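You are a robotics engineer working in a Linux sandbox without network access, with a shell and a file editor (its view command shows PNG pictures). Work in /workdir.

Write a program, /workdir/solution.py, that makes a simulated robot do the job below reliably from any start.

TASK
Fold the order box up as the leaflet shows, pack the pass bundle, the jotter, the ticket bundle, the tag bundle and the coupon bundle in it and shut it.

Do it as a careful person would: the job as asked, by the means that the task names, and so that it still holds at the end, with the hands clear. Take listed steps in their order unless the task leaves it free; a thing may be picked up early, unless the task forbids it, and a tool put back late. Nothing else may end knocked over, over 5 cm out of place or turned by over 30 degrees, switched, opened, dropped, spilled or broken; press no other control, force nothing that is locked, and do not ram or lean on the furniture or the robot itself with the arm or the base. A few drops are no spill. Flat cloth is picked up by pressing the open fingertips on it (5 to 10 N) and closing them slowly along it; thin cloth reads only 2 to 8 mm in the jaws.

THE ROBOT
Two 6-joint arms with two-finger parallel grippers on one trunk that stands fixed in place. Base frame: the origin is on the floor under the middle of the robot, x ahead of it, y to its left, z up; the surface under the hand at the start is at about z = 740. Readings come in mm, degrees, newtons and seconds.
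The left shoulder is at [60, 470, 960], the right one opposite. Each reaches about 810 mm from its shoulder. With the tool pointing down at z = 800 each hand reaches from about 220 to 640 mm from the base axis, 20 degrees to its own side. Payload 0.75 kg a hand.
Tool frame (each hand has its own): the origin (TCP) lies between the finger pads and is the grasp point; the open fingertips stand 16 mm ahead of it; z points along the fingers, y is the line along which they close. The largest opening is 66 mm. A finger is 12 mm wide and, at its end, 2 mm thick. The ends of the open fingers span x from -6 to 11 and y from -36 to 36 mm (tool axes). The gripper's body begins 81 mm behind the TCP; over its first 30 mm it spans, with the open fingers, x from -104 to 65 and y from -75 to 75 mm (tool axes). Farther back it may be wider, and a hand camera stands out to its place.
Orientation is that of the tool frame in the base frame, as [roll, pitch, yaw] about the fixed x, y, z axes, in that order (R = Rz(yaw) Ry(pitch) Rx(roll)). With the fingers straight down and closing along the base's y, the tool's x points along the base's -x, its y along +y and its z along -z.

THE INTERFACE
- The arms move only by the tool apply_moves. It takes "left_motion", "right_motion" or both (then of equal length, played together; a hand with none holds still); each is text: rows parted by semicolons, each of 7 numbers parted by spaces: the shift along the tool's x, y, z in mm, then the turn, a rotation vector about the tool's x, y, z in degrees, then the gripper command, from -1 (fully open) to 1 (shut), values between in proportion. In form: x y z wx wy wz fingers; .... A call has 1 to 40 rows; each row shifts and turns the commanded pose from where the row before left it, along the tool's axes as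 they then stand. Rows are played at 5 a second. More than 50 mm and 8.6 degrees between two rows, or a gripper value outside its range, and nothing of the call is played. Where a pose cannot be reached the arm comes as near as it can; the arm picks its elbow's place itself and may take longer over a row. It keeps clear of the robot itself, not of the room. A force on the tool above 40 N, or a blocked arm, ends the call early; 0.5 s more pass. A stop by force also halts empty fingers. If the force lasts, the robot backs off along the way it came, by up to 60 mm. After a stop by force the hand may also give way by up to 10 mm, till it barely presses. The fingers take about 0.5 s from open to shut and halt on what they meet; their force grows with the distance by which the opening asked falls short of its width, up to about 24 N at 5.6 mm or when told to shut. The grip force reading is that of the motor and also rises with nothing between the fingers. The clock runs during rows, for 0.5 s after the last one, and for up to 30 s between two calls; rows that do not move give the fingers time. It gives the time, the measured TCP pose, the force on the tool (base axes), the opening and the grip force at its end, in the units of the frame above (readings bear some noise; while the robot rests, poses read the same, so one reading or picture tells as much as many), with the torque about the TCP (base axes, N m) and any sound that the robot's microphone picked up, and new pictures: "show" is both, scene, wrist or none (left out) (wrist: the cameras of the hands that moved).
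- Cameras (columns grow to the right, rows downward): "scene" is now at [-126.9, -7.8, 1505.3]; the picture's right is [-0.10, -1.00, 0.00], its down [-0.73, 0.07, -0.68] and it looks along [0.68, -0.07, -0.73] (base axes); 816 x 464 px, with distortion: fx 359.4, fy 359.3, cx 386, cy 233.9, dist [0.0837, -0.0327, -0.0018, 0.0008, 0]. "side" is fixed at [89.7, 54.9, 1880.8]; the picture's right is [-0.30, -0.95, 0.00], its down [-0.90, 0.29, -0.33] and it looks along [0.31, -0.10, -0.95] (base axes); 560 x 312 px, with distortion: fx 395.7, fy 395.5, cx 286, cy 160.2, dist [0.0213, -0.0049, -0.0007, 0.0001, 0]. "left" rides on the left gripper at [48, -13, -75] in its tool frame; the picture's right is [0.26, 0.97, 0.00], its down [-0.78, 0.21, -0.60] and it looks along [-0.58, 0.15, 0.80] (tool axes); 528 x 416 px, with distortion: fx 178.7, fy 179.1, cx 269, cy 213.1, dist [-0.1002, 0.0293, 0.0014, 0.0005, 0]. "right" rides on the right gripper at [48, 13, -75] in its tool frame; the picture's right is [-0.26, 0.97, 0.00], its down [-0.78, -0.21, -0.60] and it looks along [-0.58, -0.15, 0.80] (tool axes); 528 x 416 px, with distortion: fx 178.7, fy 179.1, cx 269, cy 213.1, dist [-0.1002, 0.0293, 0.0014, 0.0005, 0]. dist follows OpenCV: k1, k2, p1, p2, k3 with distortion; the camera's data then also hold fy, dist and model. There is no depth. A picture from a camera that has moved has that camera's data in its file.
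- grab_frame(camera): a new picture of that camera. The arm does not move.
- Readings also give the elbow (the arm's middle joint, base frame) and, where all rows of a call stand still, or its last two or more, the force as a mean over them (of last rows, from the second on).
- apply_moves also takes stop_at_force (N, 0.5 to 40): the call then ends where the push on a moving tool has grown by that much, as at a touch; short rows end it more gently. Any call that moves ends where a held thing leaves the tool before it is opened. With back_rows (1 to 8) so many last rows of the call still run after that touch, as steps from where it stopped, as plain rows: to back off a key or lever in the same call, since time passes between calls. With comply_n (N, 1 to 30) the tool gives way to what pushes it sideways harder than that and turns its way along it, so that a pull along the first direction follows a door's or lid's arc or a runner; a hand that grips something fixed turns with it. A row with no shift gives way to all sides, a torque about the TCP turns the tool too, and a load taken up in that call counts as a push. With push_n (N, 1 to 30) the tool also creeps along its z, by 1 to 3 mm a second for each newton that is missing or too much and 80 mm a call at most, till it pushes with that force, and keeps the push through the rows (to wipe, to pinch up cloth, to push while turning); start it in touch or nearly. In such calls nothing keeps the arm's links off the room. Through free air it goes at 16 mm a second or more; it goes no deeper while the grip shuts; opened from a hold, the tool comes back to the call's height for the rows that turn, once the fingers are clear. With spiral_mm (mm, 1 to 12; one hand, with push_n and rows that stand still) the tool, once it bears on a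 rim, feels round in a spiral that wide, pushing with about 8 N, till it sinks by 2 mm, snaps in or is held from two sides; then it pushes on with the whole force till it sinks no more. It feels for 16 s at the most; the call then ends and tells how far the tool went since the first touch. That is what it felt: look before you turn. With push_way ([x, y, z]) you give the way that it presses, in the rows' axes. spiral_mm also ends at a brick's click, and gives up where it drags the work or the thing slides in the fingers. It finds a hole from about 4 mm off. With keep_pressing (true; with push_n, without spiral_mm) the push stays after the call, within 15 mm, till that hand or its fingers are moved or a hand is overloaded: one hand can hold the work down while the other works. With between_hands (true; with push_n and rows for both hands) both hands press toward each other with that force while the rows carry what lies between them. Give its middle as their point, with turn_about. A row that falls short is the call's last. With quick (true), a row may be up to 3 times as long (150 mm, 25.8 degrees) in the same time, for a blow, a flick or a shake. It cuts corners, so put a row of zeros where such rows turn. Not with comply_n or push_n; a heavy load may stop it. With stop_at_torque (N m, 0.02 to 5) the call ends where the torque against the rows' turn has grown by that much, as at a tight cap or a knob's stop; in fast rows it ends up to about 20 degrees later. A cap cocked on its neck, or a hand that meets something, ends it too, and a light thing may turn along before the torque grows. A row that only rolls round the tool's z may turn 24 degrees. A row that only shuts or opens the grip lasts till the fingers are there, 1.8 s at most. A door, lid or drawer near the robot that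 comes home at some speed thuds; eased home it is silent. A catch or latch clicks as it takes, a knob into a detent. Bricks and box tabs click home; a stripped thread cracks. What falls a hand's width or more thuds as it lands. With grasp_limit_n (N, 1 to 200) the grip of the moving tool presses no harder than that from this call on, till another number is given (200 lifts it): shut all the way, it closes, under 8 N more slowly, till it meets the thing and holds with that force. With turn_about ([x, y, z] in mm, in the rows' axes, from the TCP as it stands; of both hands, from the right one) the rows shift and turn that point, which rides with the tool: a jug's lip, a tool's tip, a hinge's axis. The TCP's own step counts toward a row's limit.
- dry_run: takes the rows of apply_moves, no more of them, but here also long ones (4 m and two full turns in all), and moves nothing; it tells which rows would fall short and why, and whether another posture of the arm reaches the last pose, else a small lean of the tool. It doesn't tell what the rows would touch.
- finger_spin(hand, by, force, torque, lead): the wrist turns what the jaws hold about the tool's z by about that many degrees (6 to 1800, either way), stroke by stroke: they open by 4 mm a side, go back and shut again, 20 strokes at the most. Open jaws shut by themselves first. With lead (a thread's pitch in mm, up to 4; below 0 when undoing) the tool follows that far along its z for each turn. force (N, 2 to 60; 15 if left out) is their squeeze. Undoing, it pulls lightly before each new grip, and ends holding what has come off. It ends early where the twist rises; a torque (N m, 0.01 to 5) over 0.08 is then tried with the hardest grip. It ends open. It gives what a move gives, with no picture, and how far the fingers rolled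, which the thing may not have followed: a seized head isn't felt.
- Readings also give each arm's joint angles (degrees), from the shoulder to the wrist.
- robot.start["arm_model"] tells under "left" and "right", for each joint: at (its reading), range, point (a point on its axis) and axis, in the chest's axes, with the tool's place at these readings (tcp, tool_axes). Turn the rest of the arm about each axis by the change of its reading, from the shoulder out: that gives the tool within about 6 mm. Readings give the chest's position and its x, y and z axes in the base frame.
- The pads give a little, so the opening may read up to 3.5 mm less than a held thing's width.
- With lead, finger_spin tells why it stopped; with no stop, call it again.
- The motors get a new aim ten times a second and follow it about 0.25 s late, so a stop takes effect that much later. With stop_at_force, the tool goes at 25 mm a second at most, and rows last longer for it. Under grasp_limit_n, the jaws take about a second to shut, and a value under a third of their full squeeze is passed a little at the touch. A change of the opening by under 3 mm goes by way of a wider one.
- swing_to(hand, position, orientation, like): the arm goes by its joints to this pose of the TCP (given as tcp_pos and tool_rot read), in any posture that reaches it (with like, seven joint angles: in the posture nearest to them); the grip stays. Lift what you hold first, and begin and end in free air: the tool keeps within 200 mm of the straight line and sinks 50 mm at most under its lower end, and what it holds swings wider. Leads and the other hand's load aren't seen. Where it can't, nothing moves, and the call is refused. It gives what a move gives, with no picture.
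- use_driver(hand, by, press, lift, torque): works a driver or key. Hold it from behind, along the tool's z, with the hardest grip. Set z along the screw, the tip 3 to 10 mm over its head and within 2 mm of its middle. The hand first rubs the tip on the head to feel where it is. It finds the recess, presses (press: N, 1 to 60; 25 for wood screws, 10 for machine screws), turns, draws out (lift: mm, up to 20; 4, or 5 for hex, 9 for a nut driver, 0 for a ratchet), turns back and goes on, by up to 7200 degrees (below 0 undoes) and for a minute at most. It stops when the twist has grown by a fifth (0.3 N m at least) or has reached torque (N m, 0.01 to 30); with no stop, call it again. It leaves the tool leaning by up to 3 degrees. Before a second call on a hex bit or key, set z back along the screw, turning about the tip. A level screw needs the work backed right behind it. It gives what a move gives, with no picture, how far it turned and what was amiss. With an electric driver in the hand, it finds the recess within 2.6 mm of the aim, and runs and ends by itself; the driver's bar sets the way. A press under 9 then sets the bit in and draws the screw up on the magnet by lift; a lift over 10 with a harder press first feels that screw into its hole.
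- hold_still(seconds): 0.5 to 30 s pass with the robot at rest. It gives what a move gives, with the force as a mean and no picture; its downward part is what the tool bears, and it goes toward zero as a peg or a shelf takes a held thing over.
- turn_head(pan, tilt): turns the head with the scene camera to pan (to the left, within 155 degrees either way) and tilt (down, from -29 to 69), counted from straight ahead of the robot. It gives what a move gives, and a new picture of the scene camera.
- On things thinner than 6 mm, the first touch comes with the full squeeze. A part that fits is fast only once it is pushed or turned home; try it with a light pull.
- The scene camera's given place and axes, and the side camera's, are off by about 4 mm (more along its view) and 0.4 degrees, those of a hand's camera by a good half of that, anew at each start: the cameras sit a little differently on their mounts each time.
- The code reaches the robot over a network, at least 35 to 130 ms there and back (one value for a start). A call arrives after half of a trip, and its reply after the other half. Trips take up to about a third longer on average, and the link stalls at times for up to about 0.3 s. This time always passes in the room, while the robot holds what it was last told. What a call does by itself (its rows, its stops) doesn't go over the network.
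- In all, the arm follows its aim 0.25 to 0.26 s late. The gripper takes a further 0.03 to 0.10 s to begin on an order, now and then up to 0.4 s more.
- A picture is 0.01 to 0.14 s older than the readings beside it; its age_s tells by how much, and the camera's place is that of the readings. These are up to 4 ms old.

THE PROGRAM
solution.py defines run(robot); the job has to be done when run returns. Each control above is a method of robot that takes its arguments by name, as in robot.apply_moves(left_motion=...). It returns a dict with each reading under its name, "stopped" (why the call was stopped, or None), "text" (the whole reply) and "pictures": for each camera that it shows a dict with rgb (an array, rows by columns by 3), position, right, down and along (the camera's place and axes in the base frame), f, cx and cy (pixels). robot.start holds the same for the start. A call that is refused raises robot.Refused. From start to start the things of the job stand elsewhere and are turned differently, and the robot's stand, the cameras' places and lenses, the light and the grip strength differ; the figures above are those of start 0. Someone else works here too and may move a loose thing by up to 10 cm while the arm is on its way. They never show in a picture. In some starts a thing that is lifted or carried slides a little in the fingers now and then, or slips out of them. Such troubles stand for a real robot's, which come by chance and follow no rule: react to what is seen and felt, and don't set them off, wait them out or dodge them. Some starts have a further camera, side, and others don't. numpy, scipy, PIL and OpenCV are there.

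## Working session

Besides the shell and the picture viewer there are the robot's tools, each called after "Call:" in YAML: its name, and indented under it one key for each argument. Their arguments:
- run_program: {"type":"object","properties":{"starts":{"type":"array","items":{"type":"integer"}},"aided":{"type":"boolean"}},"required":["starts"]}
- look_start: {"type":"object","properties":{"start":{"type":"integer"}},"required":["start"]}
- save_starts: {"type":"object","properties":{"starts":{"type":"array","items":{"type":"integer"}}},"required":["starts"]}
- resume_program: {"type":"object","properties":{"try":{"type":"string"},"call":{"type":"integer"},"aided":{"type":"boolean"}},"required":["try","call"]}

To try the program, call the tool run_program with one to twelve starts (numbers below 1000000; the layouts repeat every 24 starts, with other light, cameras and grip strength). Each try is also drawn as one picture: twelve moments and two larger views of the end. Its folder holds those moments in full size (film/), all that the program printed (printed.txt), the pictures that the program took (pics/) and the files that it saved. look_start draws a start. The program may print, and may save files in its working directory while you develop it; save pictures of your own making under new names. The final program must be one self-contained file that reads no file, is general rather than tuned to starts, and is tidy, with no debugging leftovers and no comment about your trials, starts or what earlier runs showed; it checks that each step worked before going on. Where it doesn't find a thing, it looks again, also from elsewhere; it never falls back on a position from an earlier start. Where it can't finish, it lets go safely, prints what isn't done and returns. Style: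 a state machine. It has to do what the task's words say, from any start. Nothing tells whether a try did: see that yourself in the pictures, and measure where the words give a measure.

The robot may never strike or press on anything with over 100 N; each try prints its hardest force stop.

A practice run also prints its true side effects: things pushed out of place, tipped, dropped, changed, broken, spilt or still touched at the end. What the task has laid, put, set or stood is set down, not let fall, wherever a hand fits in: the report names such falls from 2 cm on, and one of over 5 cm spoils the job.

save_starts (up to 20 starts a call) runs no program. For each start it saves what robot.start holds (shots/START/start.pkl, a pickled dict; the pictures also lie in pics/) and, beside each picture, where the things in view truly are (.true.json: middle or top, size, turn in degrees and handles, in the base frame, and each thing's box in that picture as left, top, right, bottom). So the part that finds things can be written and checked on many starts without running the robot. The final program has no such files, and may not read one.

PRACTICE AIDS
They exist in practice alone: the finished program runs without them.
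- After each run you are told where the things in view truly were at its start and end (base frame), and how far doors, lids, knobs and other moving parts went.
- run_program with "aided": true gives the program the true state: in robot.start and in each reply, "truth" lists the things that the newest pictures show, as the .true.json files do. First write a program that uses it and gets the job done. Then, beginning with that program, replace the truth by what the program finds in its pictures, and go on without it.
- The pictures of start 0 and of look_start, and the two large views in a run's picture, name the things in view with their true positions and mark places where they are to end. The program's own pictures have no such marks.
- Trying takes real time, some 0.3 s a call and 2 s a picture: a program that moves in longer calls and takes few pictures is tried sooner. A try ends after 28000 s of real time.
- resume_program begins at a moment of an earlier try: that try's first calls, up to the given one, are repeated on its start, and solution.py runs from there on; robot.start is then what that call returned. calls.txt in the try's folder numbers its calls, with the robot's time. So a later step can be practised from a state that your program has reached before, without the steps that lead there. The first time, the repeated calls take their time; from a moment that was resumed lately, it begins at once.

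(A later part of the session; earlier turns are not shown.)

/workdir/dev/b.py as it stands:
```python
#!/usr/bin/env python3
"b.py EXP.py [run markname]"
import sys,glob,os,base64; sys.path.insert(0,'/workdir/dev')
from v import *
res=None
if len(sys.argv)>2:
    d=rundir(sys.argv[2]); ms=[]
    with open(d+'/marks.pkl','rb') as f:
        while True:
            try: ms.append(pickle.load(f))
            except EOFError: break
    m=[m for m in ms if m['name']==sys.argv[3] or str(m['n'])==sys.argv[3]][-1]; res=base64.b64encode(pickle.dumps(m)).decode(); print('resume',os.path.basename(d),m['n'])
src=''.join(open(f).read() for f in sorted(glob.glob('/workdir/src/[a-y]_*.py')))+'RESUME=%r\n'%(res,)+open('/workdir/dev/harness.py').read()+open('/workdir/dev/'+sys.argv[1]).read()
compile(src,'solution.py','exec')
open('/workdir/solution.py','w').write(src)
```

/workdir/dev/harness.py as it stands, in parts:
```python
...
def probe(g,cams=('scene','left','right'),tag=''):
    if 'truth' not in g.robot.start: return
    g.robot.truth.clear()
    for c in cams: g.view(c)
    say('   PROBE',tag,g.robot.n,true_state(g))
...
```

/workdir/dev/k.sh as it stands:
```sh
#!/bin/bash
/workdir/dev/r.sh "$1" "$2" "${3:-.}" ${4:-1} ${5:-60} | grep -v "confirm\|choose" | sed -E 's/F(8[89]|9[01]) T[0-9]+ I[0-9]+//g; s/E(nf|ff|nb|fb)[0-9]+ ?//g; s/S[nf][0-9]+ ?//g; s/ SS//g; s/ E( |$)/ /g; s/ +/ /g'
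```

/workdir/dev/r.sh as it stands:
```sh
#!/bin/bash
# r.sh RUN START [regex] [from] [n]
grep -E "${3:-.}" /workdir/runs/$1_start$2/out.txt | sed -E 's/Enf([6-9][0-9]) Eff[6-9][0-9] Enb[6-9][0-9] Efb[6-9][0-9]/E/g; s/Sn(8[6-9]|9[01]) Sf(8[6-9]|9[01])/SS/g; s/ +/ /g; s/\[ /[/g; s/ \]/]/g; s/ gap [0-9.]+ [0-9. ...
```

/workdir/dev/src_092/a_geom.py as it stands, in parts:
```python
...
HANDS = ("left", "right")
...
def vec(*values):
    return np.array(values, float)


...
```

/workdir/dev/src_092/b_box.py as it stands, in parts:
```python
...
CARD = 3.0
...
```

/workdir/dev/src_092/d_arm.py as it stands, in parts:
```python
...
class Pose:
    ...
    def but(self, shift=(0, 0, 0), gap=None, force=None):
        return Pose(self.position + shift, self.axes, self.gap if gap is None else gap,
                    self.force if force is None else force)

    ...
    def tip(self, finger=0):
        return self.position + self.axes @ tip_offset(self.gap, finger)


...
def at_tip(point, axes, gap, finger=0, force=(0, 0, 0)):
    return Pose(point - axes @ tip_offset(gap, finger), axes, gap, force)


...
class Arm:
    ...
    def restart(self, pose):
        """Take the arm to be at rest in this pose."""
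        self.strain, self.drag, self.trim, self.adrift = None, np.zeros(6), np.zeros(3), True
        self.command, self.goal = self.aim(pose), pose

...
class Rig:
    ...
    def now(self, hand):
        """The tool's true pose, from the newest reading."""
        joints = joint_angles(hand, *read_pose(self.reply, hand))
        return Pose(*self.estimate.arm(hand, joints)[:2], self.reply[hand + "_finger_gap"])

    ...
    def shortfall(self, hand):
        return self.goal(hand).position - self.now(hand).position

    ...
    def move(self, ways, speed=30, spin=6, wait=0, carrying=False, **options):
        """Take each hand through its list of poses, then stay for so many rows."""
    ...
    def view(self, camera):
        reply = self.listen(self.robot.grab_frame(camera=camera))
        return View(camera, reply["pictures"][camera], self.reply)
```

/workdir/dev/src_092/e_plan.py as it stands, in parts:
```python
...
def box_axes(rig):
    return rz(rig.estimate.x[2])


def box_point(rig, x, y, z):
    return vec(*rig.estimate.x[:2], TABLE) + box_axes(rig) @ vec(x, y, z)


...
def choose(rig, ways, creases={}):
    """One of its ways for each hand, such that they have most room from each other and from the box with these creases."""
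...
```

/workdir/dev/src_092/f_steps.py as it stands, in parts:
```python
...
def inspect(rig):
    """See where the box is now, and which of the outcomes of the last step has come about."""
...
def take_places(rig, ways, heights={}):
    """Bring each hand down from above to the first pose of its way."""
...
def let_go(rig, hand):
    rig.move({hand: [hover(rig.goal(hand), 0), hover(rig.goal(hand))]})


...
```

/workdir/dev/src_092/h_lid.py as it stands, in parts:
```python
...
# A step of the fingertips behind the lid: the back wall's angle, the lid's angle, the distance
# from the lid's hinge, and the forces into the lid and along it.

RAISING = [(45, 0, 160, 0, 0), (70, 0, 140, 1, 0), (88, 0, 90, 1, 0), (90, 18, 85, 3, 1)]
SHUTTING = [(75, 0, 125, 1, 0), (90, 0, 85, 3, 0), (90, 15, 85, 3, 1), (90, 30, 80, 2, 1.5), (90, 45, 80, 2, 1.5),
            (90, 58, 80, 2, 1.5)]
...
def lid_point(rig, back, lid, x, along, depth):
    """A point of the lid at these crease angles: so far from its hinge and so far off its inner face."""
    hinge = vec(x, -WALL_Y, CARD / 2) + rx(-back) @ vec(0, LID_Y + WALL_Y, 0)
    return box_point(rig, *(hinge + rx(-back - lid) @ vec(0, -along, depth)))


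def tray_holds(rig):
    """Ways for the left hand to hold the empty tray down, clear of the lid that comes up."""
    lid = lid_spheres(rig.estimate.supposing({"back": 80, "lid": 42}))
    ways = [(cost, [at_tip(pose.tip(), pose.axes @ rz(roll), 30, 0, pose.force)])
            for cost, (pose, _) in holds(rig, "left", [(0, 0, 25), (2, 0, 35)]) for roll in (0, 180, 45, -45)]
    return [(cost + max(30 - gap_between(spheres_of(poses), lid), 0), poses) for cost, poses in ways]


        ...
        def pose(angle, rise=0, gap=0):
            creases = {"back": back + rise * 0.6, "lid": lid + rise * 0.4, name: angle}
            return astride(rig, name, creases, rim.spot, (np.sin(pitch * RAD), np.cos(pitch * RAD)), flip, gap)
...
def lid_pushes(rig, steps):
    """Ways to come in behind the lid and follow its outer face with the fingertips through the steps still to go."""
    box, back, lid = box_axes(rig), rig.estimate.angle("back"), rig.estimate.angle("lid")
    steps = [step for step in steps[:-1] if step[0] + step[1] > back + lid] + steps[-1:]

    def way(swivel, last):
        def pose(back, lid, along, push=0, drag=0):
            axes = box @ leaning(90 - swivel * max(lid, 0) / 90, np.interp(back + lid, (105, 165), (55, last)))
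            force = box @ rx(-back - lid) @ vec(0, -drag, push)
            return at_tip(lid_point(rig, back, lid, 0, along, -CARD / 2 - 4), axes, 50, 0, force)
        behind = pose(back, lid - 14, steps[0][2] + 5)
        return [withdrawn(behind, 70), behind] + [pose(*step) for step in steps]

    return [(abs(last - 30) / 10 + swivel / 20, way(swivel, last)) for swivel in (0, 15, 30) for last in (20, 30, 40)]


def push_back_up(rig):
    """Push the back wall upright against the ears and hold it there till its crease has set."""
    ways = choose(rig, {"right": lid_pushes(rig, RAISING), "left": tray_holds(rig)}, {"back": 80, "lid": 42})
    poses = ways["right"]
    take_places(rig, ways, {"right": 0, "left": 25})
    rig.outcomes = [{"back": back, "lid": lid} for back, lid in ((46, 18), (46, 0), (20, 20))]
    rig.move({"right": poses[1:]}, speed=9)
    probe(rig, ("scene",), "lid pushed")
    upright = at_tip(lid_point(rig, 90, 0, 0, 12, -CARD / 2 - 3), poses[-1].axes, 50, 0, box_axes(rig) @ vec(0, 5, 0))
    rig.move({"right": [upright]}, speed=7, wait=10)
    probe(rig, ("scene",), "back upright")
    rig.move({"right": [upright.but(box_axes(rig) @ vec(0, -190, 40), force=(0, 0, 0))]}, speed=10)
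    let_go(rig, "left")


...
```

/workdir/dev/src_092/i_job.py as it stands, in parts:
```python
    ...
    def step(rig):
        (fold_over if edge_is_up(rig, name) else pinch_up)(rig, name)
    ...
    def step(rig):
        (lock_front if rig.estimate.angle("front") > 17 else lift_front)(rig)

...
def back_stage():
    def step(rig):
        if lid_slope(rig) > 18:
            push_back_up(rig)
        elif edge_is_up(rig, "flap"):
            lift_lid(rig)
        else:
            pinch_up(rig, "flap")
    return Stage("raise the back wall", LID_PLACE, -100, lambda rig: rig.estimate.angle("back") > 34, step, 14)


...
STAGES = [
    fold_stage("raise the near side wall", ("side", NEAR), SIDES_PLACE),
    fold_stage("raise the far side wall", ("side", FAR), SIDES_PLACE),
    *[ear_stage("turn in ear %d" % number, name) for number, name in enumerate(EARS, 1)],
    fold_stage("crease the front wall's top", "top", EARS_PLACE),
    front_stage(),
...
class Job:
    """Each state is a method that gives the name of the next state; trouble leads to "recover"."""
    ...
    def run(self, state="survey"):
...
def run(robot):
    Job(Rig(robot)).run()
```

View /workdir/pics/m.png

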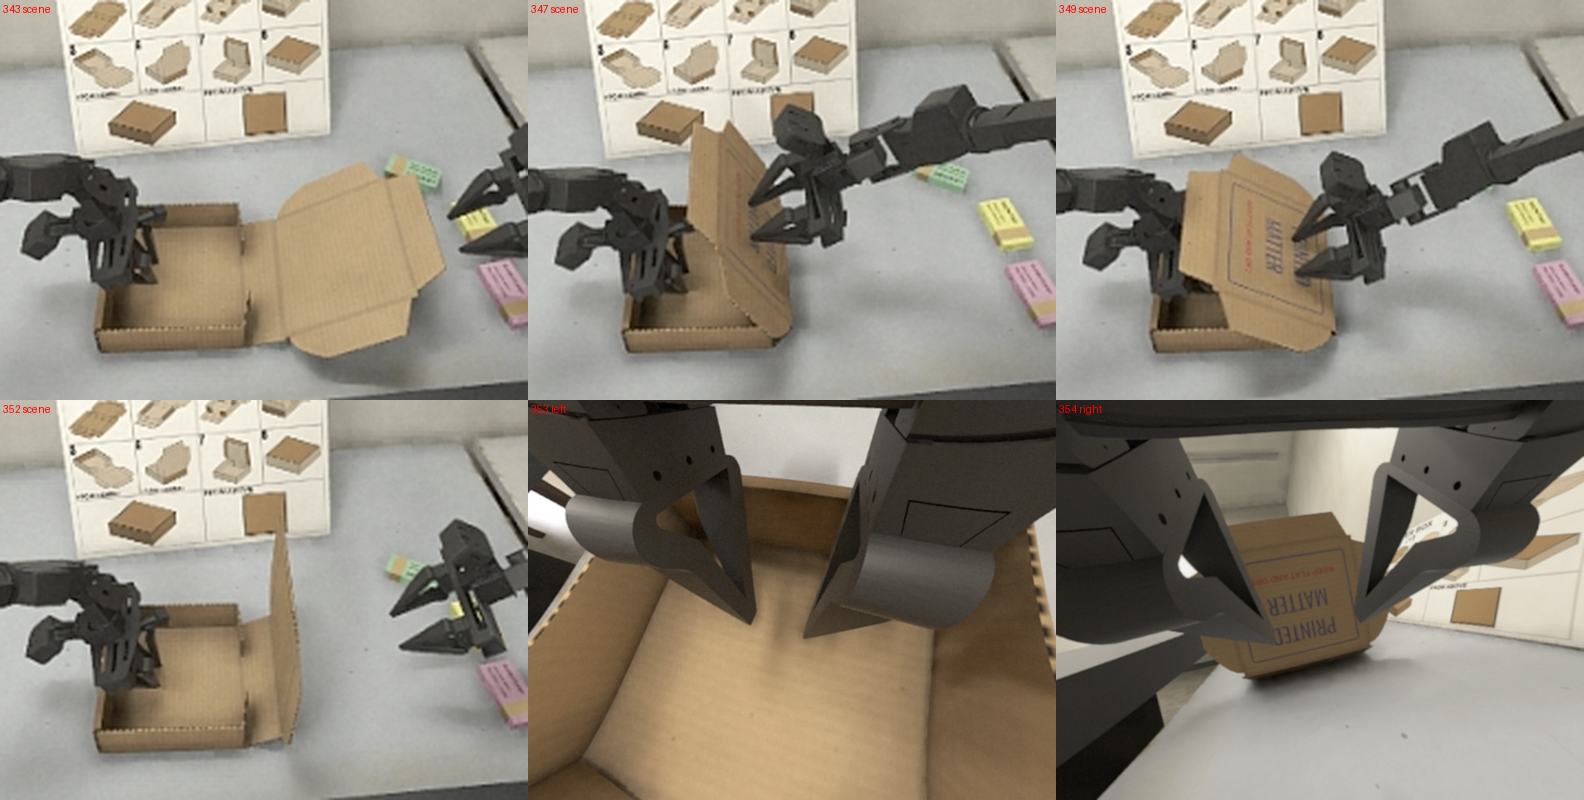

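```bash
cd /workdir && for d in runs/08[0-9]_* runs/09[0-3]_*; do [ -f $d/out.txt ] && grep -q "lid pushed" $d/out.txt && { echo -n "$d: "; grep -E "PROBE (lid lifted|lid pushed|back upright)|MARK raise the back" $d/out.txt | sed -E 's/== MARK[^|]*\|\|/END/; s/ *PROBE ([a-z ]+) [0-9]+ \|\|/\1/; s/\([^)]*\)//; s/ (F|T|I|Sn|Sf|Enf|Eff|Wn|Wf|P)-?[0-9]+//g' | tr '\n' '|'; echo; }; done; cat src/e_plan.py
```

```text
runs/080_start58: lid lifted  B57 L16|lid pushed  B88 L20|back upright  B90 L15 Enb90 Efb90|END  B90 L15 Enb86 Efb90|
runs/083_start82: lid lifted  B54 L20|lid pushed  B88 L21|back upright  B90 L20 Enb90 Efb90|END  B90 L20 Enb86 Efb90|
runs/083_start83: lid lifted  B54 L20|lid pushed  B88 L22|back upright  B90 L18 Enb90 Efb90|END  B90 L18 Enb85 Efb90|
runs/083_start84: lid lifted  B52 L20|lid pushed  B90 L18|back upright  B90 L15 Enb90 Efb90|END  B90 L15 Enb85 Efb90|
runs/083_start85: lid lifted  B58 L14|lid pushed  B90 L17|back upright  B90 L12 Enb90 Efb90|END  B90 L12 Enb85 Efb90|
runs/083_start86: lid lifted  B52 L22|lid pushed  B89 L19|back upright  B90 L18 Enb90 Efb90|END  B90 L18 Enb85 Efb90|
runs/083_start87: lid lifted  B50 L24|lid pushed  B83 L28|back upright  B90 L19 Enb90 Efb90|END  B90 L19 Enb85 Efb90|
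runs/085_start91: lid lifted  B54 L19|lid pushed  B88 L21|back upright  B90 L19 Enb90 Efb90|END  B90 L19 Enb85 Efb90|
runs/085_start93: lid lifted  B53 L21|lid pushed  B87 L23|back upright  B90 L17 Enb90 Efb90|END  B90 L17 Enb85 Efb90|
runs/085_start98: lid lifted  B54 L20|lid pushed  B88 L21|back upright  B90 L18 Enb90 Efb90|END  B90 L18 Enb86 Efb90|
runs/093_start106: lid lifted  B52 L22|lid pushed  B86 L23|back upright  B90 L15 Enb90 Efb90|END  B90 L15 Enb85 Efb90|
runs/093_start110: lid lifted  B50 L23|lid pushed  B88 L23|back upright  B90 L21 Enb90 Efb90|END  B90 L21 Enb85 Efb90|
# ---------------------------------------------------------- choosing poses

SIDE_OF = {"left": 1, "right": -1}
OTHER = {"left": "right", "right": "left"}
PLATE_X, PLATE_Z = 185.0, 846.0       # the robot's own deck, with the margin that it keeps
LEAFLET_X, LEAFLET_Y = 598.0, 320.0   # the leaflet leans back somewhere beyond this x, and within this y to either side


def box_axes(rig):
    return rz(rig.estimate.x[2])


def box_point(rig, x, y, z):
    return vec(*rig.estimate.x[:2], TABLE) + box_axes(rig) @ vec(x, y, z)


def lid_slope(rig):
    return rig.estimate.angle("back") + rig.estimate.angle("lid")


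def pointing(closing, lean=(0, 0, 0)):
    """Tool axes with y along the closing line, pointing down, then turned by the lean."""
    y = unit(np.array(closing, float))
    return turn(lean) @ np.array([np.cross(y, -UP), y, -UP]).T


def heading(hand, point):
    d = point - SHOULDER[hand]
    return np.arctan2(d[1], d[0]) / RAD


def leaning(direction, lean):
    """Tool axes with the fingers pointing down and, by the lean, along the direction."""
    return rz(direction) @ ry(-lean) @ DOWN


def resting_on(point, axes, gap, force):
    """The pose in which the lowest corner of the fingertips lies level with the point."""
    return at_tip(point + UP * 5 * abs(axes[2, 0]), axes, gap, 0, (0, 0, -force))


def looking(hand, target, distance, tilt, direction, roll=0):
    """A pose from which the hand's camera sees the target just beside the fingers."""
    axes = leaning(direction, tilt) @ rz(roll)
    sight = axes @ unit(vec(-0.2, 0.08 * SIDE_OF[hand], 1))
    eye = target - sight * distance
    return within_reach(hand, Pose(eye - axes @ vec(48, -13 * SIDE_OF[hand], -75), axes, WIDEST))


def spheres_of(poses, fingers=True):
    """The gripper's spheres in the room for each of the poses."""
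    every = []
    for pose in poses:
        local = np.vstack([hand_spheres(pose.gap), (45, 0, -90, 23)])
        local = local[local[:, 2] < (99 if fingers else -60)]
        every.append(np.c_[pose.position + local[:, :3] @ pose.axes.T, local[:, 3]])
    return np.vstack(every)


def gap_between(a, b):
    return (cdist(a[:, :3], b[:, :3]) - a[:, 3:] - b[:, 3]).min()


def forearm_spheres(hand, poses):
    spheres = []
    for pose in poses:
        elbow, wrist = chain(hand, joint_angles(hand, pose.position, pose.axes))[2][2:4]
        spheres += [(*(wrist + (elbow - wrist) * t), 40) for t in (0, 0.15, 0.3, 0.45)]
    return np.array(spheres)


def card_spheres(frames):
    return np.vstack([np.c_[origin + PANELS[name].grid @ axes.T, np.full(len(PANELS[name].grid), 2)]
                      for name, (axes, origin) in frames.items()])


def lid_spheres(estimate):
    return card_spheres({name: frame for name, frame in estimate.frames().items() if "lid" in (name, PANELS[name].parent)})


def freedom(hand, poses, vacant=(0, 0)):
    """The least room (in mm, reach counted alike) that the gripper's body has from the fixed things along the poses.

    The leaflet is taken to stand either behind the vacant spot (x, y) or beside it.
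    """
    x, y, z, radius = spheres_of(poses, fingers=False).T
    deck = np.hypot(np.maximum(x - PLATE_X, 0), np.maximum(z - PLATE_Z, 0)) - radius
    stands = (max(LEAFLET_X, vacant[0] + 15), LEAFLET_Y), (LEAFLET_X, min(LEAFLET_Y, abs(vacant[1]) - 20))
    leaflet = np.array([np.maximum((foot + 0.55 * (z - TABLE) - x) * 0.87, abs(y) - half) - radius for foot, half in stands])
    reach = min(reach_margin(hand, pose.position, pose.axes) for pose in poses)
    return min(deck.min(), leaflet.min(), (z - TABLE - radius).min(), 3 * reach - 9, 8 * reach - 24)


def card_room(hand, poses, card, fingers=True):
    return gap_between(np.vstack([spheres_of(poses, fingers), forearm_spheres(hand, poses)]), card)


def ranked(estimate, hand, ways, enough=20, vacant=(0, 0)):
    """(score, poses) for each way, given as (cost, poses); the best first."""
    card = card_spheres(estimate.frames())
    scored = [(min(freedom(hand, poses, vacant), card_room(hand, poses, card, False), enough) - cost, poses)
              for cost, poses in ways]
    return sorted(scored, key=lambda pair: -pair[0])


def choose(rig, ways, creases={}):
    """One of its ways for each hand, such that they have most room from each other and from the box with these creases."""
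    best = {}
    for hand, options in ways.items():
        best[hand] = [option for option in ranked(rig.estimate.supposing(creases), hand, options)[:12] if option[0] > -12]
        if not best[hand]:
            raise Cramped("the %s hand has no room" % hand)
    if len(best) == 1:
        say("  choose", {h: round(o[0][0]) for h, o in best.items()})
        return {hand: options[0][1] for hand, options in best.items()}
    shapes = {hand: [spheres_of(poses) for _, poses in options] for hand, options in best.items()}
    pairs = [(left[0] + right[0] + 2 * min(gap_between(a, b), 25), left[1], right[1])
             for left, a in zip(best["left"], shapes["left"]) for right, b in zip(best["right"], shapes["right"])]
    _, left, right = max(pairs, key=lambda pair: pair[0])
    say("  choose", round(_), round(gap_between(spheres_of(left), spheres_of(right))))
    return {"left": left, "right": right}


def within_reach(hand, pose):
    """The pose, drawn toward the shoulder if the arm would have to stretch for it."""
    wrist = pose.position - pose.axes[:, 2] * HAND - SHOULDER[hand]
    return pose.but(-unit(wrist * (1, 1, 0)) * max(np.linalg.norm(wrist) - 590, 0))


def transit(hand, start, end, corners=(), step=39):
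    """Poses along straight lines by way of the corners (x, y), with the tool turning as the joints would turn it."""
    a, b = (joint_angles(hand, pose.position, pose.axes) for pose in (start, end))
    points = np.array([start.position[:2], *corners, end.position[:2]])
    lengths = np.r_[0, np.cumsum(np.linalg.norm(np.diff(points, axis=0), axis=1) + 1e-3)]
    count = 1 + int(max(abs(b - a).max() / 30, lengths[-1] / step))
    poses = []
    for t in np.union1d(np.arange(1, count) / count, lengths[1:-1] / lengths[-1]):
        x, y = (np.interp(t * lengths[-1], lengths, column) for column in points.T)
        z = start.position[2] + (end.position[2] - start.position[2]) * t
        poses.append(within_reach(hand, Pose((x, y, z), chain(hand, a + (b - a) * t)[1], end.gap)))
    return poses + [end]


def travel(rig, targets, height=130):
    """Take the hands up, across and down to the targets: the fingertips at least so high, and over the lid if need be."""
    lid = lid_spheres(rig.estimate)

    def across(hand, height):
        start, end = (within_reach(hand, pose.but(UP * max(TABLE + height - pose.tip()[2], 0), force=(0, 0, 0)))
                      for pose in (rig.goal(hand), targets[hand]))
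        return [start, *transit(hand, start, end)]

    ways = {}
    for hand, target in targets.items():
        way = across(hand, height)
        if card_room(hand, way, lid) < min(card_room(hand, [way[0], way[-1]], lid) - 3, 30):
            way = across(hand, max(lid[:, 2].max() + 35 - TABLE, height))
        rig.arms[hand].trim[:] = 0
        if rig.arms[hand].adrift:
            rig.move({hand: way[:1]})
            rig.swing(hand, way[0])
        ways[hand] = way + [target]
    rig.move(ways, speed=40, spin=8)
```

```bash
cd /workdir && cat > dev/e28.py <<'EOF'
def experiment(g,st):
    g.reply=g.robot.last=g.robot.start; g.robot.n=324
    for h in HANDS: g.arms[h].restart(g.now(h))
    g.focus=-100; g.outcomes=[{}]
    rig=g
    ways = choose(rig, {"right": lid_pushes(rig, RAISING), "left": tray_holds(rig)}, {"back": 80, "lid": 42})
    poses = ways["right"]
    take_places(rig, ways, {"right": 0, "left": 25})
    route=rig.arms['right'].route(poses[1:],18,99)
    for p in route:
        rig.move({"right": [p]}, speed=9)
        probe(rig, ("scene",), "tip %s short %s"%((rig.now('right').tip()-box_point(rig,0,0,0))@box_axes(rig), rig.shortfall('right')@box_axes(rig)))
    rig.view('left'); rig.view('right')
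EOF
python3 dev/b.py e28.py 94:106 before
```

```text
resume 094_start106 341
```

Call:
resume_program:
  try: "092_start106"
  call: 324
  aided: true

```text
start 106: the program ran to its end; ended at 669 s after 51 calls; force stops 0; side effects: order box is still touched; order box lid is still touched; picture: runs/095_start106/film.png
truly, at the start (base frame, mm): order box middle [430.0, 64.0, 741.0], turned 155.0 degrees; pass bundle middle [371.0, 379.0, 748.0], turned 158.0 degrees; order box inside top [429.0, 62.0, 743.0], turned 155.0 degrees; jotter middle [592.0, 468.0, 748.0], turned -93.0 degrees; ticket bundle middle [301.0, -394.0, 748.0], turned -92.0 degrees; tag bundle middle [417.0, -356.0, 748.0], turned 109.0 degrees; coupon bundle middle [580.0, -182.0, 748.0], turned 176.0 degrees; order box lid middle [334.0, -145.0, 741.0], turned to 0.0 degrees (shut 90.0, open 0.0); order box back wall middle [381.0, -43.0, 741.0], turned to -0.0 degrees (shut 90.0, open 0.0); order box right lid wing middle [231.0, -101.0, 741.0], turned to 0.0 degrees (shut 90.0, open 0.0); order box left lid wing middle [435.0, -194.0, 741.0], turned to 0.0 degrees (shut 90.0, open 0.0); order box right back ear middle [270.0, 8.0, 741.0], turned to 0.0 degrees (shut 90.0, open 0.0); order box lid flap middle [289.0, -242.0, 741.0], turned to 0.0 degrees (shut 90.0, open 0.0); order box left back ear middle [492.0, -93.0, 741.0], turned to 0.0 degrees (shut 90.0, open 0.0); order box right side middle [319.0, 115.0, 741.0], turned to 0.0 degrees (shut 90.0, open 0.0); order box right front ear middle [368.0, 221.0, 741.0], turned to -0.0 degrees (shut 90.0, open 0.0)
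truly, at the end (base frame, mm): order box middle [396.0, 13.0, 741.0], turned 176.0 degrees; pass bundle middle [371.0, 379.0, 748.0], turned 158.0 degrees; order box inside top [396.0, 11.0, 743.0], turned 176.0 degrees; jotter middle [592.0, 468.0, 748.0], turned -93.0 degrees; ticket bundle middle [331.0, -430.0, 748.0], turned -173.0 degrees; tag bundle middle [447.0, -430.0, 748.0], turned -175.0 degrees; coupon bundle middle [555.0, -369.0, 748.0], turned 57.0 degrees; order box lid middle [390.0, -58.0, 866.0], turned to 48.0 degrees (shut 90.0, open 0.0); order box inner wall middle [402.0, 97.0, 768.0], turned to 92.1 degrees (shut 90.0, open 0.0); order box front wall middle [403.0, 104.0, 767.0], turned to 89.4 degrees (shut 90.0, open 0.0); order box wall top middle [402.0, 101.0, 793.0], turned to 87.1 degrees (shut 90.0, open 0.0); order box lid flap middle [394.0, -6.0, 960.0], turned to 13.9 degrees (shut 90.0, open 0.0); order box right side middle [299.0, 20.0, 767.0], turned to 89.0 degrees (shut 90.0, open 0.0); order box left side middle [492.0, 5.0, 767.0], turned to 89.5 degrees (shut 90.0, open 0.0); order box right lid wing middle [279.0, -48.0, 869.0], turned to 0.4 degrees (shut 90.0, open 0.0); order box left lid wing middle [502.0, -65.0, 869.0], turned to 0.4 degrees (shut 90.0, open 0.0)
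truly, parts that move: order box lid turns from 90 (shut) to 0 (open) degrees: 0 at the start, 0 to 48.1 on the way, 48 at the end; order box back wall turns from 90 (shut) to 0 (open) degrees: -0 at the start, -0 to -0 on the way, -0 at the end; order box right lid wing turns from 90 (shut) to 0 (open) degrees: 0 at the start, 0 to 0.4 on the way, 0.4 at the end; order box left lid wing turns from 90 (shut) to 0 (open) degrees: 0 at the start, 0 to 0.4 on the way, 0.4 at the end; order box right back ear turns from 90 (shut) to 0 (open) degrees: 0 at the start, 0 to 80 on the way, 80 at the end; order box lid flap turns from 90 (shut) to 0 (open) degrees: 0 at the start, 0 to 13.9 on the way, 13.9 at the end; order box left back ear turns from 90 (shut) to 0 (open) degrees: 0 at the start, 0 to 85 on the way, 85 at the end; order box right side turns from 90 (shut) to 0 (open) degrees: 0 at the start, 0 to 89 on the way, 89 at the end
```

```bash
cd /workdir && dev/k.sh 095 106 | sed -E 's/ (Wn|Wf)[0-9]+//g'
```

```text
 PROBE tip [-0. -345.2 86.9] short [-0. 1.5 -0.8] 333 || (396 12 -4) P12 
 PROBE tip [-0.6 -329.5 76.6] short [0.5 0.1 -0.6] 335 || (396 12 -4) B16 L14 P12 
 PROBE tip [-2.8 -315.5 65.5] short [2.7 0.5 0.6] 337 || (396 12 -4) B16 L14 P12 
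 PROBE tip [-2.1 -300.7 55.5] short [2. 0. 0.5] 339 || (396 12 -4) B16 L14 P12 
 PROBE tip [-1.1 -292.2 69.6] short [1.1 0.8 1.5] 341 || (396 12 -4) B16 L14 P12 
 PROBE tip [-1.8 -283.2 85.3] short [1.7 1.2 1.] 343 || (396 12 -4) B18 L15 P13 
 PROBE tip [-2.2 -274.6 100.] short [2.1 1.9 1.3] 345 || (396 12 -4) B20 L18 P13 
 PROBE tip [-1.7 -264.7 115.5] short [1.7 1.4 1.1] 347 || (396 12 -4) B20 L21 P14 
 PROBE tip [-2.2 -255.4 130.8] short [2.1 1.4 0.8] 349 || (396 12 -4) B22 L24 P14 
 PROBE tip [-2.1 -245.7 145.3] short [2. 1. 1.5] 351 || (396 12 -4) B24 L27 P14 
 PROBE tip [-2.1 -230.3 152.2] short [2. 2.1 1.1] 353 || (396 12 -4) B26 L31 P14 
 PROBE tip [-2.6 -214. 159.7] short [2.5 2.4 0.1] 355 || (396 12 -4) B30 L32 P14 
 PROBE tip [-0.8 -196.1 167.6] short [0.9 1. -1.4] 357 || (396 12 -4) B36 L32 P14 
 PROBE tip [-1.6 -179.7 175.3] short [1.7 1.2 -2.5] 359 || (396 12 -4) B40 L32 P14 
 PROBE tip [-2.4 -163.6 178.1] short [2.3 1.6 1.1] 361 || (396 12 -4) B44 L35 P14 
 PROBE tip [-1.3 -147.4 170.3] short [1.2 0.4 -0.3] 363 || (396 12 -4) B45 L39 P14 
 PROBE tip [-1.2 -132.7 160.9] short [1.2 0.7 -0.1] 365 || (396 12 -4) B48 L42 P14 
 PROBE tip [-1.5 -118.6 152.2] short [1.5 1.7 -0.6] 367 || (396 12 -4) B50 L44 P14 
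 PROBE tip [-0.5 -102.8 143.9] short [0.5 0.9 -1.6] 369 || (396 13 -4) B55 L47 P14 
 PROBE tip [-2.1 -85.7 139.7] short [2.1 -0.5 -1.] 371 || (396 13 -4) B62 L48 P14 
 PROBE tip [-4. -68.1 136.5] short [3.9 -2.2 -1.3] 373 || (396 13 -4) B68 L48 P14 
```

```bash
cd /workdir && python3 - <<'EOF'
p='src/h_lid.py'; s=open(p).read()
s=s.replace('''RAISING = [(45, 0, 160, 0, 0), (70, 0, 140, 1, 0), (88, 0, 90, 1, 0), (90, 18, 85, 3, 1)]
''','''RAISING = [(45, 0, 160, 0, 0), (70, 0, 140, 1, 0), (82, 0, 100, 1, 0), (58, 27, 16, 2, 0), (75, 12, 13, 4, 0),
           (90, 0, 12, 6, 0)]
''')
s=s.replace('''    """Push the back wall upright against the ears and hold it there till its crease has set."""
''','''    """Push the lid up, slide down to its hinge, and there push the back wall against the ears till its crease has set."""
''')
s=s.replace('''((46, 18), (46, 0), (20, 20))]
    rig.move({"right": poses[1:]}, speed=9)
    probe(rig, ("scene",), "lid pushed")
    upright = at_tip(lid_point(rig, 90, 0, 0, 12, -CARD / 2 - 3), poses[-1].axes, 50, 0, box_axes(rig) @ vec(0, 5, 0))
    rig.move({"right": [upright]}, speed=7, wait=10)
    probe(rig, ("scene",), "back upright")
    rig.move({"right": [upright.but(box_axes(rig) @ vec(0, -190, 40), force=(0, 0, 0))]}, speed=10)
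''','''((42, 12), (42, 30), (20, 20), (27, 45))]
    rig.move({"right": poses[1:]}, speed=8, wait=15)
    probe(rig, ("scene",), "back upright")
    rig.move({"right": [poses[-1].but(box_axes(rig) @ vec(0, -190, 40), force=(0, 0, 0))]}, speed=10)
''')
open(p,'w').write(s)
EOF
cat > dev/e28.py <<'EOF'
def experiment(g,st):
    g.reply=g.robot.last=g.robot.start; g.robot.n=324
    for h in HANDS: g.arms[h].restart(g.now(h))
    g.focus=-100; g.outcomes=[{}]
    rig=g
    ways = choose(rig, {"right": lid_pushes(rig, RAISING), "left": tray_holds(rig)}, {"back": 80, "lid": 42})
    poses = ways["right"]
    take_places(rig, ways, {"right": 0, "left": 25})
    rig.move({"right": poses[1:4]}, speed=8)
    route=rig.arms['right'].route(poses[4:],24,99)
    for p in route:
        rig.move({"right": [p]}, speed=8)
        probe(rig, ("scene",), "tip %s short %s"%((rig.now('right').tip()-box_point(rig,0,0,0))@box_axes(rig), rig.shortfall('right')@box_axes(rig)))
    rig.move({"right": poses[-1:]}, wait=15)
    probe(rig,('scene','left'),'held')
    rig.outcomes = [{"back": back, "lid": lid} for back, lid in ((42, 12), (42, 30), (20, 20), (27, 45))]
    rig.move({"right": [poses[-1].but(box_axes(rig) @ vec(0, -190, 40), force=(0, 0, 0))]}, speed=10)
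    let_go(rig, "left")
    inspect(rig)
    job=Job(g); job.stages=job.stages[[s.title for s in STAGES].index('raise the back wall'):]; job.calibrated=True
    job.run('decide')
EOF
python3 dev/b.py e28.py 94:106 before
```

```text
resume 094_start106 341
```

Call:
resume_program:
  try: "092_start106"
  call: 324
  aided: true

```text
start 106: the program ran to its end; ended at 1096 s after 235 calls; force stops 0; side effects: none; picture: runs/096_start106/film.png
truly, at the start (base frame, mm): order box middle [430.0, 64.0, 741.0], turned 155.0 degrees; pass bundle middle [371.0, 379.0, 748.0], turned 158.0 degrees; order box inside top [429.0, 62.0, 743.0], turned 155.0 degrees; jotter middle [592.0, 468.0, 748.0], turned -93.0 degrees; ticket bundle middle [301.0, -394.0, 748.0], turned -92.0 degrees; tag bundle middle [417.0, -356.0, 748.0], turned 109.0 degrees; coupon bundle middle [580.0, -182.0, 748.0], turned 176.0 degrees; order box lid middle [334.0, -145.0, 741.0], turned to 0.0 degrees (shut 90.0, open 0.0); order box back wall middle [381.0, -43.0, 741.0], turned to -0.0 degrees (shut 90.0, open 0.0); order box right lid wing middle [231.0, -101.0, 741.0], turned to 0.0 degrees (shut 90.0, open 0.0); order box left lid wing middle [435.0, -194.0, 741.0], turned to 0.0 degrees (shut 90.0, open 0.0); order box right back ear middle [270.0, 8.0, 741.0], turned to 0.0 degrees (shut 90.0, open 0.0); order box lid flap middle [289.0, -242.0, 741.0], turned to 0.0 degrees (shut 90.0, open 0.0); order box left back ear middle [492.0, -93.0, 741.0], turned to 0.0 degrees (shut 90.0, open 0.0); order box right side middle [319.0, 115.0, 741.0], turned to 0.0 degrees (shut 90.0, open 0.0); order box right front ear middle [368.0, 221.0, 741.0],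 turned to -0.0 degrees (shut 90.0, open 0.0)
truly, at the end (base frame, mm): order box middle [412.0, 9.0, 741.0], turned -175.0 degrees; order box inside top [412.0, 7.0, 743.0], turned -175.0 degrees; jotter middle [449.0, 28.0, 767.0], turned 94.0 degrees; ticket bundle middle [368.0, 21.0, 751.0], turned 96.0 degrees; tag bundle middle [366.0, 21.0, 767.0], turned 94.0 degrees; coupon bundle middle [414.0, -53.0, 751.0], turned 5.0 degrees; order box wall top middle [404.0, 97.0, 792.0], turned to 94.9 degrees (shut 90.0, open 0.0); order box front wall middle [404.0, 100.0, 767.0], turned to 89.5 degrees (shut 90.0, open 0.0); order box right back ear middle [352.0, -85.0, 767.0], turned to 89.5 degrees (shut 90.0, open 0.0); order box inner wall middle [405.0, 93.0, 767.0], turned to 84.3 degrees (shut 90.0, open 0.0); order box lid flap middle [405.0, 89.0, 765.0], turned to 85.2 degrees (shut 90.0, open 0.0); order box back wall middle [420.0, -84.0, 767.0], turned to 87.6 degrees (shut 90.0, open 0.0)
truly, parts that move: order box lid turns from 90 (shut) to 0 (open) degrees: 0 at the start, 0 to 94.5 on the way, 94.5 at the end; order box back wall turns from 90 (shut) to 0 (open) degrees: -0 at the start, -0 to 90.5 on the way, 87.6 at the end; order box right lid wing turns from 90 (shut) to 0 (open) degrees: 0 at the start, -0.5 to 149 on the way, 88 at the end; order box left lid wing turns from 90 (shut) to 0 (open) degrees: 0 at the start, 0 to 148.8 on the way, 88 at the end; order box right back ear turns from 90 (shut) to 0 (open) degrees: 0 at the start, 0 to 89.5 on the way, 89.5 at the end; order box lid flap turns from 90 (shut) to 0 (open) degrees: 0 at the start, -35.8 to 97.8 on the way, 85.2 at the end; order box left back ear turns from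 90 (shut) to 0 (open) degrees: 0 at the start, 0 to 89.2 on the way, 85.5 at the end; order box right side turns from 90 (shut) to 0 (open) degrees: 0 at the start, 0 to 89.8 on the way, 89.8 at the end
```

```bash
cd /workdir && dev/k.sh 096 106 . 1 22 | sed -E 's/ (Wn|Wf)[0-9]+//g'; dev/k.sh 096 106 "MARK|TROUBLE|GIVE"
```

```text
 PROBE tip [-0.9 -148. 169.8] short [0.8 0.7 -0.1] 334 || (396 12 -4) B44 L39 P14 
 PROBE tip [-1. -133. 159.6] short [1. 0.4 0.4] 336 || (396 12 -4) B48 L42 P14 
 PROBE tip [-0.8 -118.1 150.4] short [0.8 0.2 0.] 338 || (396 12 -4) B50 L44 P14 
 PROBE tip [-1.6 -118.7 127.7] short [1.6 -1.1 0.2] 340 || (396 12 -4) B51 L45 P14 
 PROBE tip [-0.4 -121.2 105.5] short [0.4 -0.5 -0.2] 342 || (396 12 -4) B50 L46 
 PROBE tip [-0.3 -122.9 84.7] short [0.3 -0.6 -1.8] 344 || (396 12 -4) B49 L49 
 PROBE tip [-0.3 -126. 62.4] short [0.3 0.7 -2.] 346 || (396 12 -4) B45 L56 
 PROBE tip [-0.2 -107.3 67.6] short [0.2 -3.5 -3.9] 348 || (396 13 -4) B60 L56 
 PROBE tip [-0.9 -91.2 70.8] short [0.9 -5.6 -6.1] 350 || (396 13 -4) B76 L50 
 PROBE held 353 || (396 13 -4) B77 L49 
 fit [90.9 90.9 90.8 90.8] [555, 555, 553, 553] (390 12 -3.8) B31 L27 P13 || (396 13 -4) B77 L25 P14 
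 PROBE back upright 365 || (396 12 -5) B84 L40 
 fit [91.9 91.7 92. 91.7] [559, 556, 562, 556] (391 12 -3.8) B36 L29 P13 || (396 12 -5) B84 L26 P14 
== MARK raise the back wall call 371 t 716.4 (391 12 -3.8) B36 L29 P13 || (396 12 -5) B84 L26 P14 
 card the lid's rim 1.8 33.3 [-1.6 -0.4 -0.2]
 PROBE rim gripped 377 || (396 11 -5) B38 L26 P14 
== MARK raise the back wall call 371 t 716.4 (391 12 -3.8) B36 L29 P13 || (396 12 -5) B84 L26 P14 
== MARK turn in the near wing call 389 t 759.9 (391 11 -4.4) B37 L26 P-15 Wn90 || (396 12 -5) B56 L25 P-16 Wn88 
== MARK turn in the far wing call 407 t 802.1 (391 12 -4.5) B38 L25 P-8 Wn90 Wf89 || (395 12 -5) B38 L26 P-9 Wn88 Wf88 
== MARK turn in the lid's flap call 425 t 840.6 (391 11 -4.7) B38 L25 P54 Wn90 Wf89 || (395 12 -5) B38 L24 P55 Wn88 Wf88 
== MARK pack the pass bundle call 459 t 902.0 (351 3 84.2) B38 L25 P54 Wn90 Wf89 || (355 4 84) B36 L24 Wn88 Wf88 
== MARK pack the jotter call 474 t 928.9 (351 3 84.2) B38 L25 P54 Wn90 Wf89 || (355 4 84) B36 L24 Wn88 Wf88 
== MARK pack the ticket bundle call 489 t 956.3 (351 3 84.2) B38 L25 P54 Wn90 Wf89 || (355 3 84) B36 L24 Wn88 Wf88 
== MARK pack the tag bundle call 504 t 981.6 (351 3 84.2) B38 L25 P54 Wn90 Wf89 || (355 3 84) B36 L24 P55 Wn88 Wf88 
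== MARK pack the coupon bundle call 519 t 1013.2 (351 3 84.2) B38 L25 P54 Wn90 Wf89 || (355 3 84) B36 L24 P55 Wn88 Wf88 
== MARK shut the lid call 558 t 1090.7 (409 8 5.3) B86 L92 P88 Wn90 Wf89 || (412 9 5) B88 L94 P85 Wn88 Wf88 
```

```bash
cd /workdir && grep -n -A16 "^def hand_spheres" src/*.py; cat dev/fake.py; cat > dev/t29.py <<'EOF'
exec(open('/workdir/dev/fake.py').read())
EOF
```

```text
src/c_vision.py:44:def hand_spheres(gap):
src/c_vision.py-45-    """The gripper as spheres (x, y, z, radius) in its tool frame."""
src/c_vision.py-46-    spheres = [(0, y, -93, 24) for y in (-60, -30, 0, 30, 60)]
src/c_vision.py-47-    spheres += [(0, 0, z, 38) for z in (-120, -155, -190)]
src/c_vision.py-48-    spheres += [(-50, 0, -120, 24), (-84, 0, -116, 30)]
src/c_vision.py-49-    for s in (-1, 1):
src/c_vision.py-50-        for z in (13, 7, 0, -8, -17, -27, -38, -50, -65):
src/c_vision.py-51-            taper = min(16 - z, 70) / 74
src/c_vision.py-52-            spheres.append((3, s * (gap / 2 + 1 + 8 * taper), z, 5.5 + 15 * taper))
src/c_vision.py-53-    return np.array(spheres, float)
src/c_vision.py-54-
src/c_vision.py-55-
src/c_vision.py-56-PLACE, ANGLES = slice(0, 3), slice(3, 17)
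src/c_vision.py-57-ARM = {"left": slice(17, 26), "right": slice(26, 35)}
src/c_vision.py-58-MOUNT = {"left": slice(35, 41), "right": slice(41, 47), "scene": slice(47, 53), "side": slice(53, 59)}
src/c_vision.py-59-JITTER = vec(0.15, 0.15, 0.15, 0.06, 0.06, 0.06)
src/c_vision.py-60-EDGE_NOISE, EDGE_BIAS = 0.8, 0.5
import glob,sys,pickle
exec(''.join(open(f).read() for f in sorted(glob.glob('/workdir/src/[a-y]_*.py'))))
np.set_printoptions(precision=1,suppress=True,linewidth=200)
say=print; probe=mark=lambda *a,**k:None
confirm_box=lambda rig:None
class FakeRig(Rig):
    def __init__(s,place,angles):
        class R: start={}; Refused=KeyError
        super().__init__(R); s.estimate.x[PLACE]=place
        for n,a in angles.items(): s.estimate.x[slot(n)]=a
        for h in HANDS: s.arms[h].restart(rest_pose(h)); s.arms[h].adrift=False
        s.reply={h+k:v for h in HANDS for k,v in (('_finger_gap',3),('_grip_force',0),('_wrist_force',0))}; s.worst=99; s.near=999
    def now(s,h): return s.goal(h)
    def move(s,ways,speed=30,spin=6,wait=0,carrying=False,**o):
        routes={h:s.arms[h].route(p,speed,spin) for h,p in ways.items()}
        for h,r in routes.items():
            m=[reach_margin(h,p.position,p.axes) for p in r]; k=int(np.argmin(m))
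            if m[k]<3: print('   TIGHT',h,round(m[k],1),r[k].tip(),joint_angles(h,r[k].position,r[k].axes),sys._getframe(1).f_code.co_name)
            s.worst=min(s.worst,m[k])
        for h,r in routes.items():
            fn=sys._getframe(1).f_code.co_name
            if lid_slope(s)>8 and fn in('travel','put_bundle','take_bundle'):
                e=card_room(h,r,lid_spheres(s.estimate)); s.room=min(getattr(s,'room',99),e); f=freedom(h,r)
                if e<15 or f<0: print('   ROOM',h,round(e),round(f),fn,sys._getframe(1).f_lineno,end=' ')
        for k in range(max(map(len,routes.values()))):
            for h,r in routes.items(): s.arms[h].goal=r[min(k,len(r)-1)]
            s.near=min(s.near,gap_between(*[spheres_of([s.goal(h)]) for h in HANDS]))
WALLS={('side',-1):88,('side',1):88,**{e:84 for e in EARS}}
```

```bash
cd /workdir && python3 - <<'EOF'
p='src/h_lid.py'; s=open(p).read()
s=s.replace('''(82, 0, 100, 1, 0), (58, 27, 16, 2, 0), (75, 12, 13, 4, 0),
           (90, 0, 12, 6, 0)]''','''(82, 0, 100, 1, 0), (58, 0, -4, 2, 0), (75, 0, -8, 4, 0),
           (90, 0, -10, 6, 0)]''')
s=s.replace('''# from the lid's hinge, and the forces into the lid and along it.''','''# from the lid's hinge (below 0 on the back wall), and the forces into the lid and along it.''')
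s=s.replace('''if step[0] + step[1] > back + lid] + steps[-1:]''','''if step[0] + step[1] > back + lid or step[2] < 0] + steps[-1:]''')
s=s.replace('''behind = pose(back, lid - 14, steps[0][2] + 5)''','''behind = pose(back, lid - 14, max(steps[0][2], 80) + 5)''')
s=s.replace('''slide down to its hinge, and there push the back wall against the ears''','''slide down past its hinge, and push the back wall against the ears''')
open(p,'w').write(s)
EOF
sed -i 's/^    job=Job.*/    return/; s/route(poses\[4:\],24,99)/route(poses[4:],20,99)/' dev/e28.py && python3 dev/b.py e28.py 94:106 before
```

```text
resume 094_start106 341
```

Call:
resume_program:
  try: "092_start106"
  call: 324
  aided: true

```text
start 106: the program ran to its end; ended at 684 s after 39 calls; force stops 0; side effects: none; picture: runs/097_start106/film.png
truly, at the start (base frame, mm): order box middle [430.0, 64.0, 741.0], turned 155.0 degrees; pass bundle middle [371.0, 379.0, 748.0], turned 158.0 degrees; order box inside top [429.0, 62.0, 743.0], turned 155.0 degrees; jotter middle [592.0, 468.0, 748.0], turned -93.0 degrees; ticket bundle middle [301.0, -394.0, 748.0], turned -92.0 degrees; tag bundle middle [417.0, -356.0, 748.0], turned 109.0 degrees; coupon bundle middle [580.0, -182.0, 748.0], turned 176.0 degrees; order box lid middle [334.0, -145.0, 741.0], turned to 0.0 degrees (shut 90.0, open 0.0); order box back wall middle [381.0, -43.0, 741.0], turned to -0.0 degrees (shut 90.0, open 0.0); order box right lid wing middle [231.0, -101.0, 741.0], turned to 0.0 degrees (shut 90.0, open 0.0); order box left lid wing middle [435.0, -194.0, 741.0], turned to 0.0 degrees (shut 90.0, open 0.0); order box right back ear middle [270.0, 8.0, 741.0], turned to 0.0 degrees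 (shut 90.0, open 0.0); order box lid flap middle [289.0, -242.0, 741.0], turned to 0.0 degrees (shut 90.0, open 0.0); order box left back ear middle [492.0, -93.0, 741.0], turned to 0.0 degrees (shut 90.0, open 0.0); order box right side middle [319.0, 115.0, 741.0], turned to 0.0 degrees (shut 90.0, open 0.0); order box right front ear middle [368.0, 221.0, 741.0], turned to -0.0 degrees (shut 90.0, open 0.0)
truly, at the end (base frame, mm): order box middle [400.0, 19.0, 741.0], turned 176.0 degrees; pass bundle middle [371.0, 379.0, 748.0], turned 158.0 degrees; order box inside top [400.0, 18.0, 743.0], turned 176.0 degrees; jotter middle [592.0, 468.0, 748.0], turned -93.0 degrees; ticket bundle middle [331.0, -430.0, 748.0], turned -173.0 degrees; tag bundle middle [447.0, -430.0, 748.0], turned -175.0 degrees; coupon bundle middle [555.0, -369.0, 748.0], turned 57.0 degrees; order box wall top middle [406.0, 108.0, 793.0], turned to 87.1 degrees (shut 90.0, open 0.0); order box inner wall middle [405.0, 104.0, 768.0], turned to 92.1 degrees (shut 90.0, open 0.0); order box right side middle [303.0, 26.0, 767.0], turned to 89.0 degrees (shut 90.0, open 0.0); order box front wall middle [406.0, 111.0, 767.0], turned to 89.4 degrees (shut 90.0, open 0.0); order box lid flap middle [392.0, -102.0, 956.0], turned to 13.7 degrees (shut 90.0, open 0.0); order box right lid wing middle [279.0, -106.0, 853.0], turned to 0.4 degrees (shut 90.0, open 0.0); order box lid middle [391.0, -113.0, 849.0], turned to 68.4 degrees (shut 90.0, open 0.0); order box right back ear middle [325.0, -68.0, 767.0], turned to 82.0 degrees (shut 90.0, open 0.0); order box left side middle [496.0, 13.0, 767.0], turned to 89.5 degrees (shut 90.0, open 0.0)
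truly, parts that move: order box lid turns from 90 (shut) to 0 (open) degrees: 0 at the start, 0 to 120 on the way, 68.4 at the end; order box back wall turns from 90 (shut) to 0 (open) degrees: -0 at the start, -0 to 51.2 on the way, 24.9 at the end; order box right lid wing turns from 90 (shut) to 0 (open) degrees: 0 at the start, 0 to 0.4 on the way, 0.4 at the end; order box left lid wing turns from 90 (shut) to 0 (open) degrees: 0 at the start, 0 to 0.4 on the way, 0.4 at the end; order box right back ear turns from 90 (shut) to 0 (open) degrees: 0 at the start, 0 to 86.4 on the way, 82 at the end; order box lid flap turns from 90 (shut) to 0 (open) degrees: 0 at the start, 0 to 13.7 on the way, 13.7 at the end; order box left back ear turns from 90 (shut) to 0 (open) degrees: 0 at the start, 0 to 86.6 on the way, 84.9 at the end; order box right side turns from 90 (shut) to 0 (open) degrees: 0 at the start, 0 to 89 on the way, 89 at the end
```

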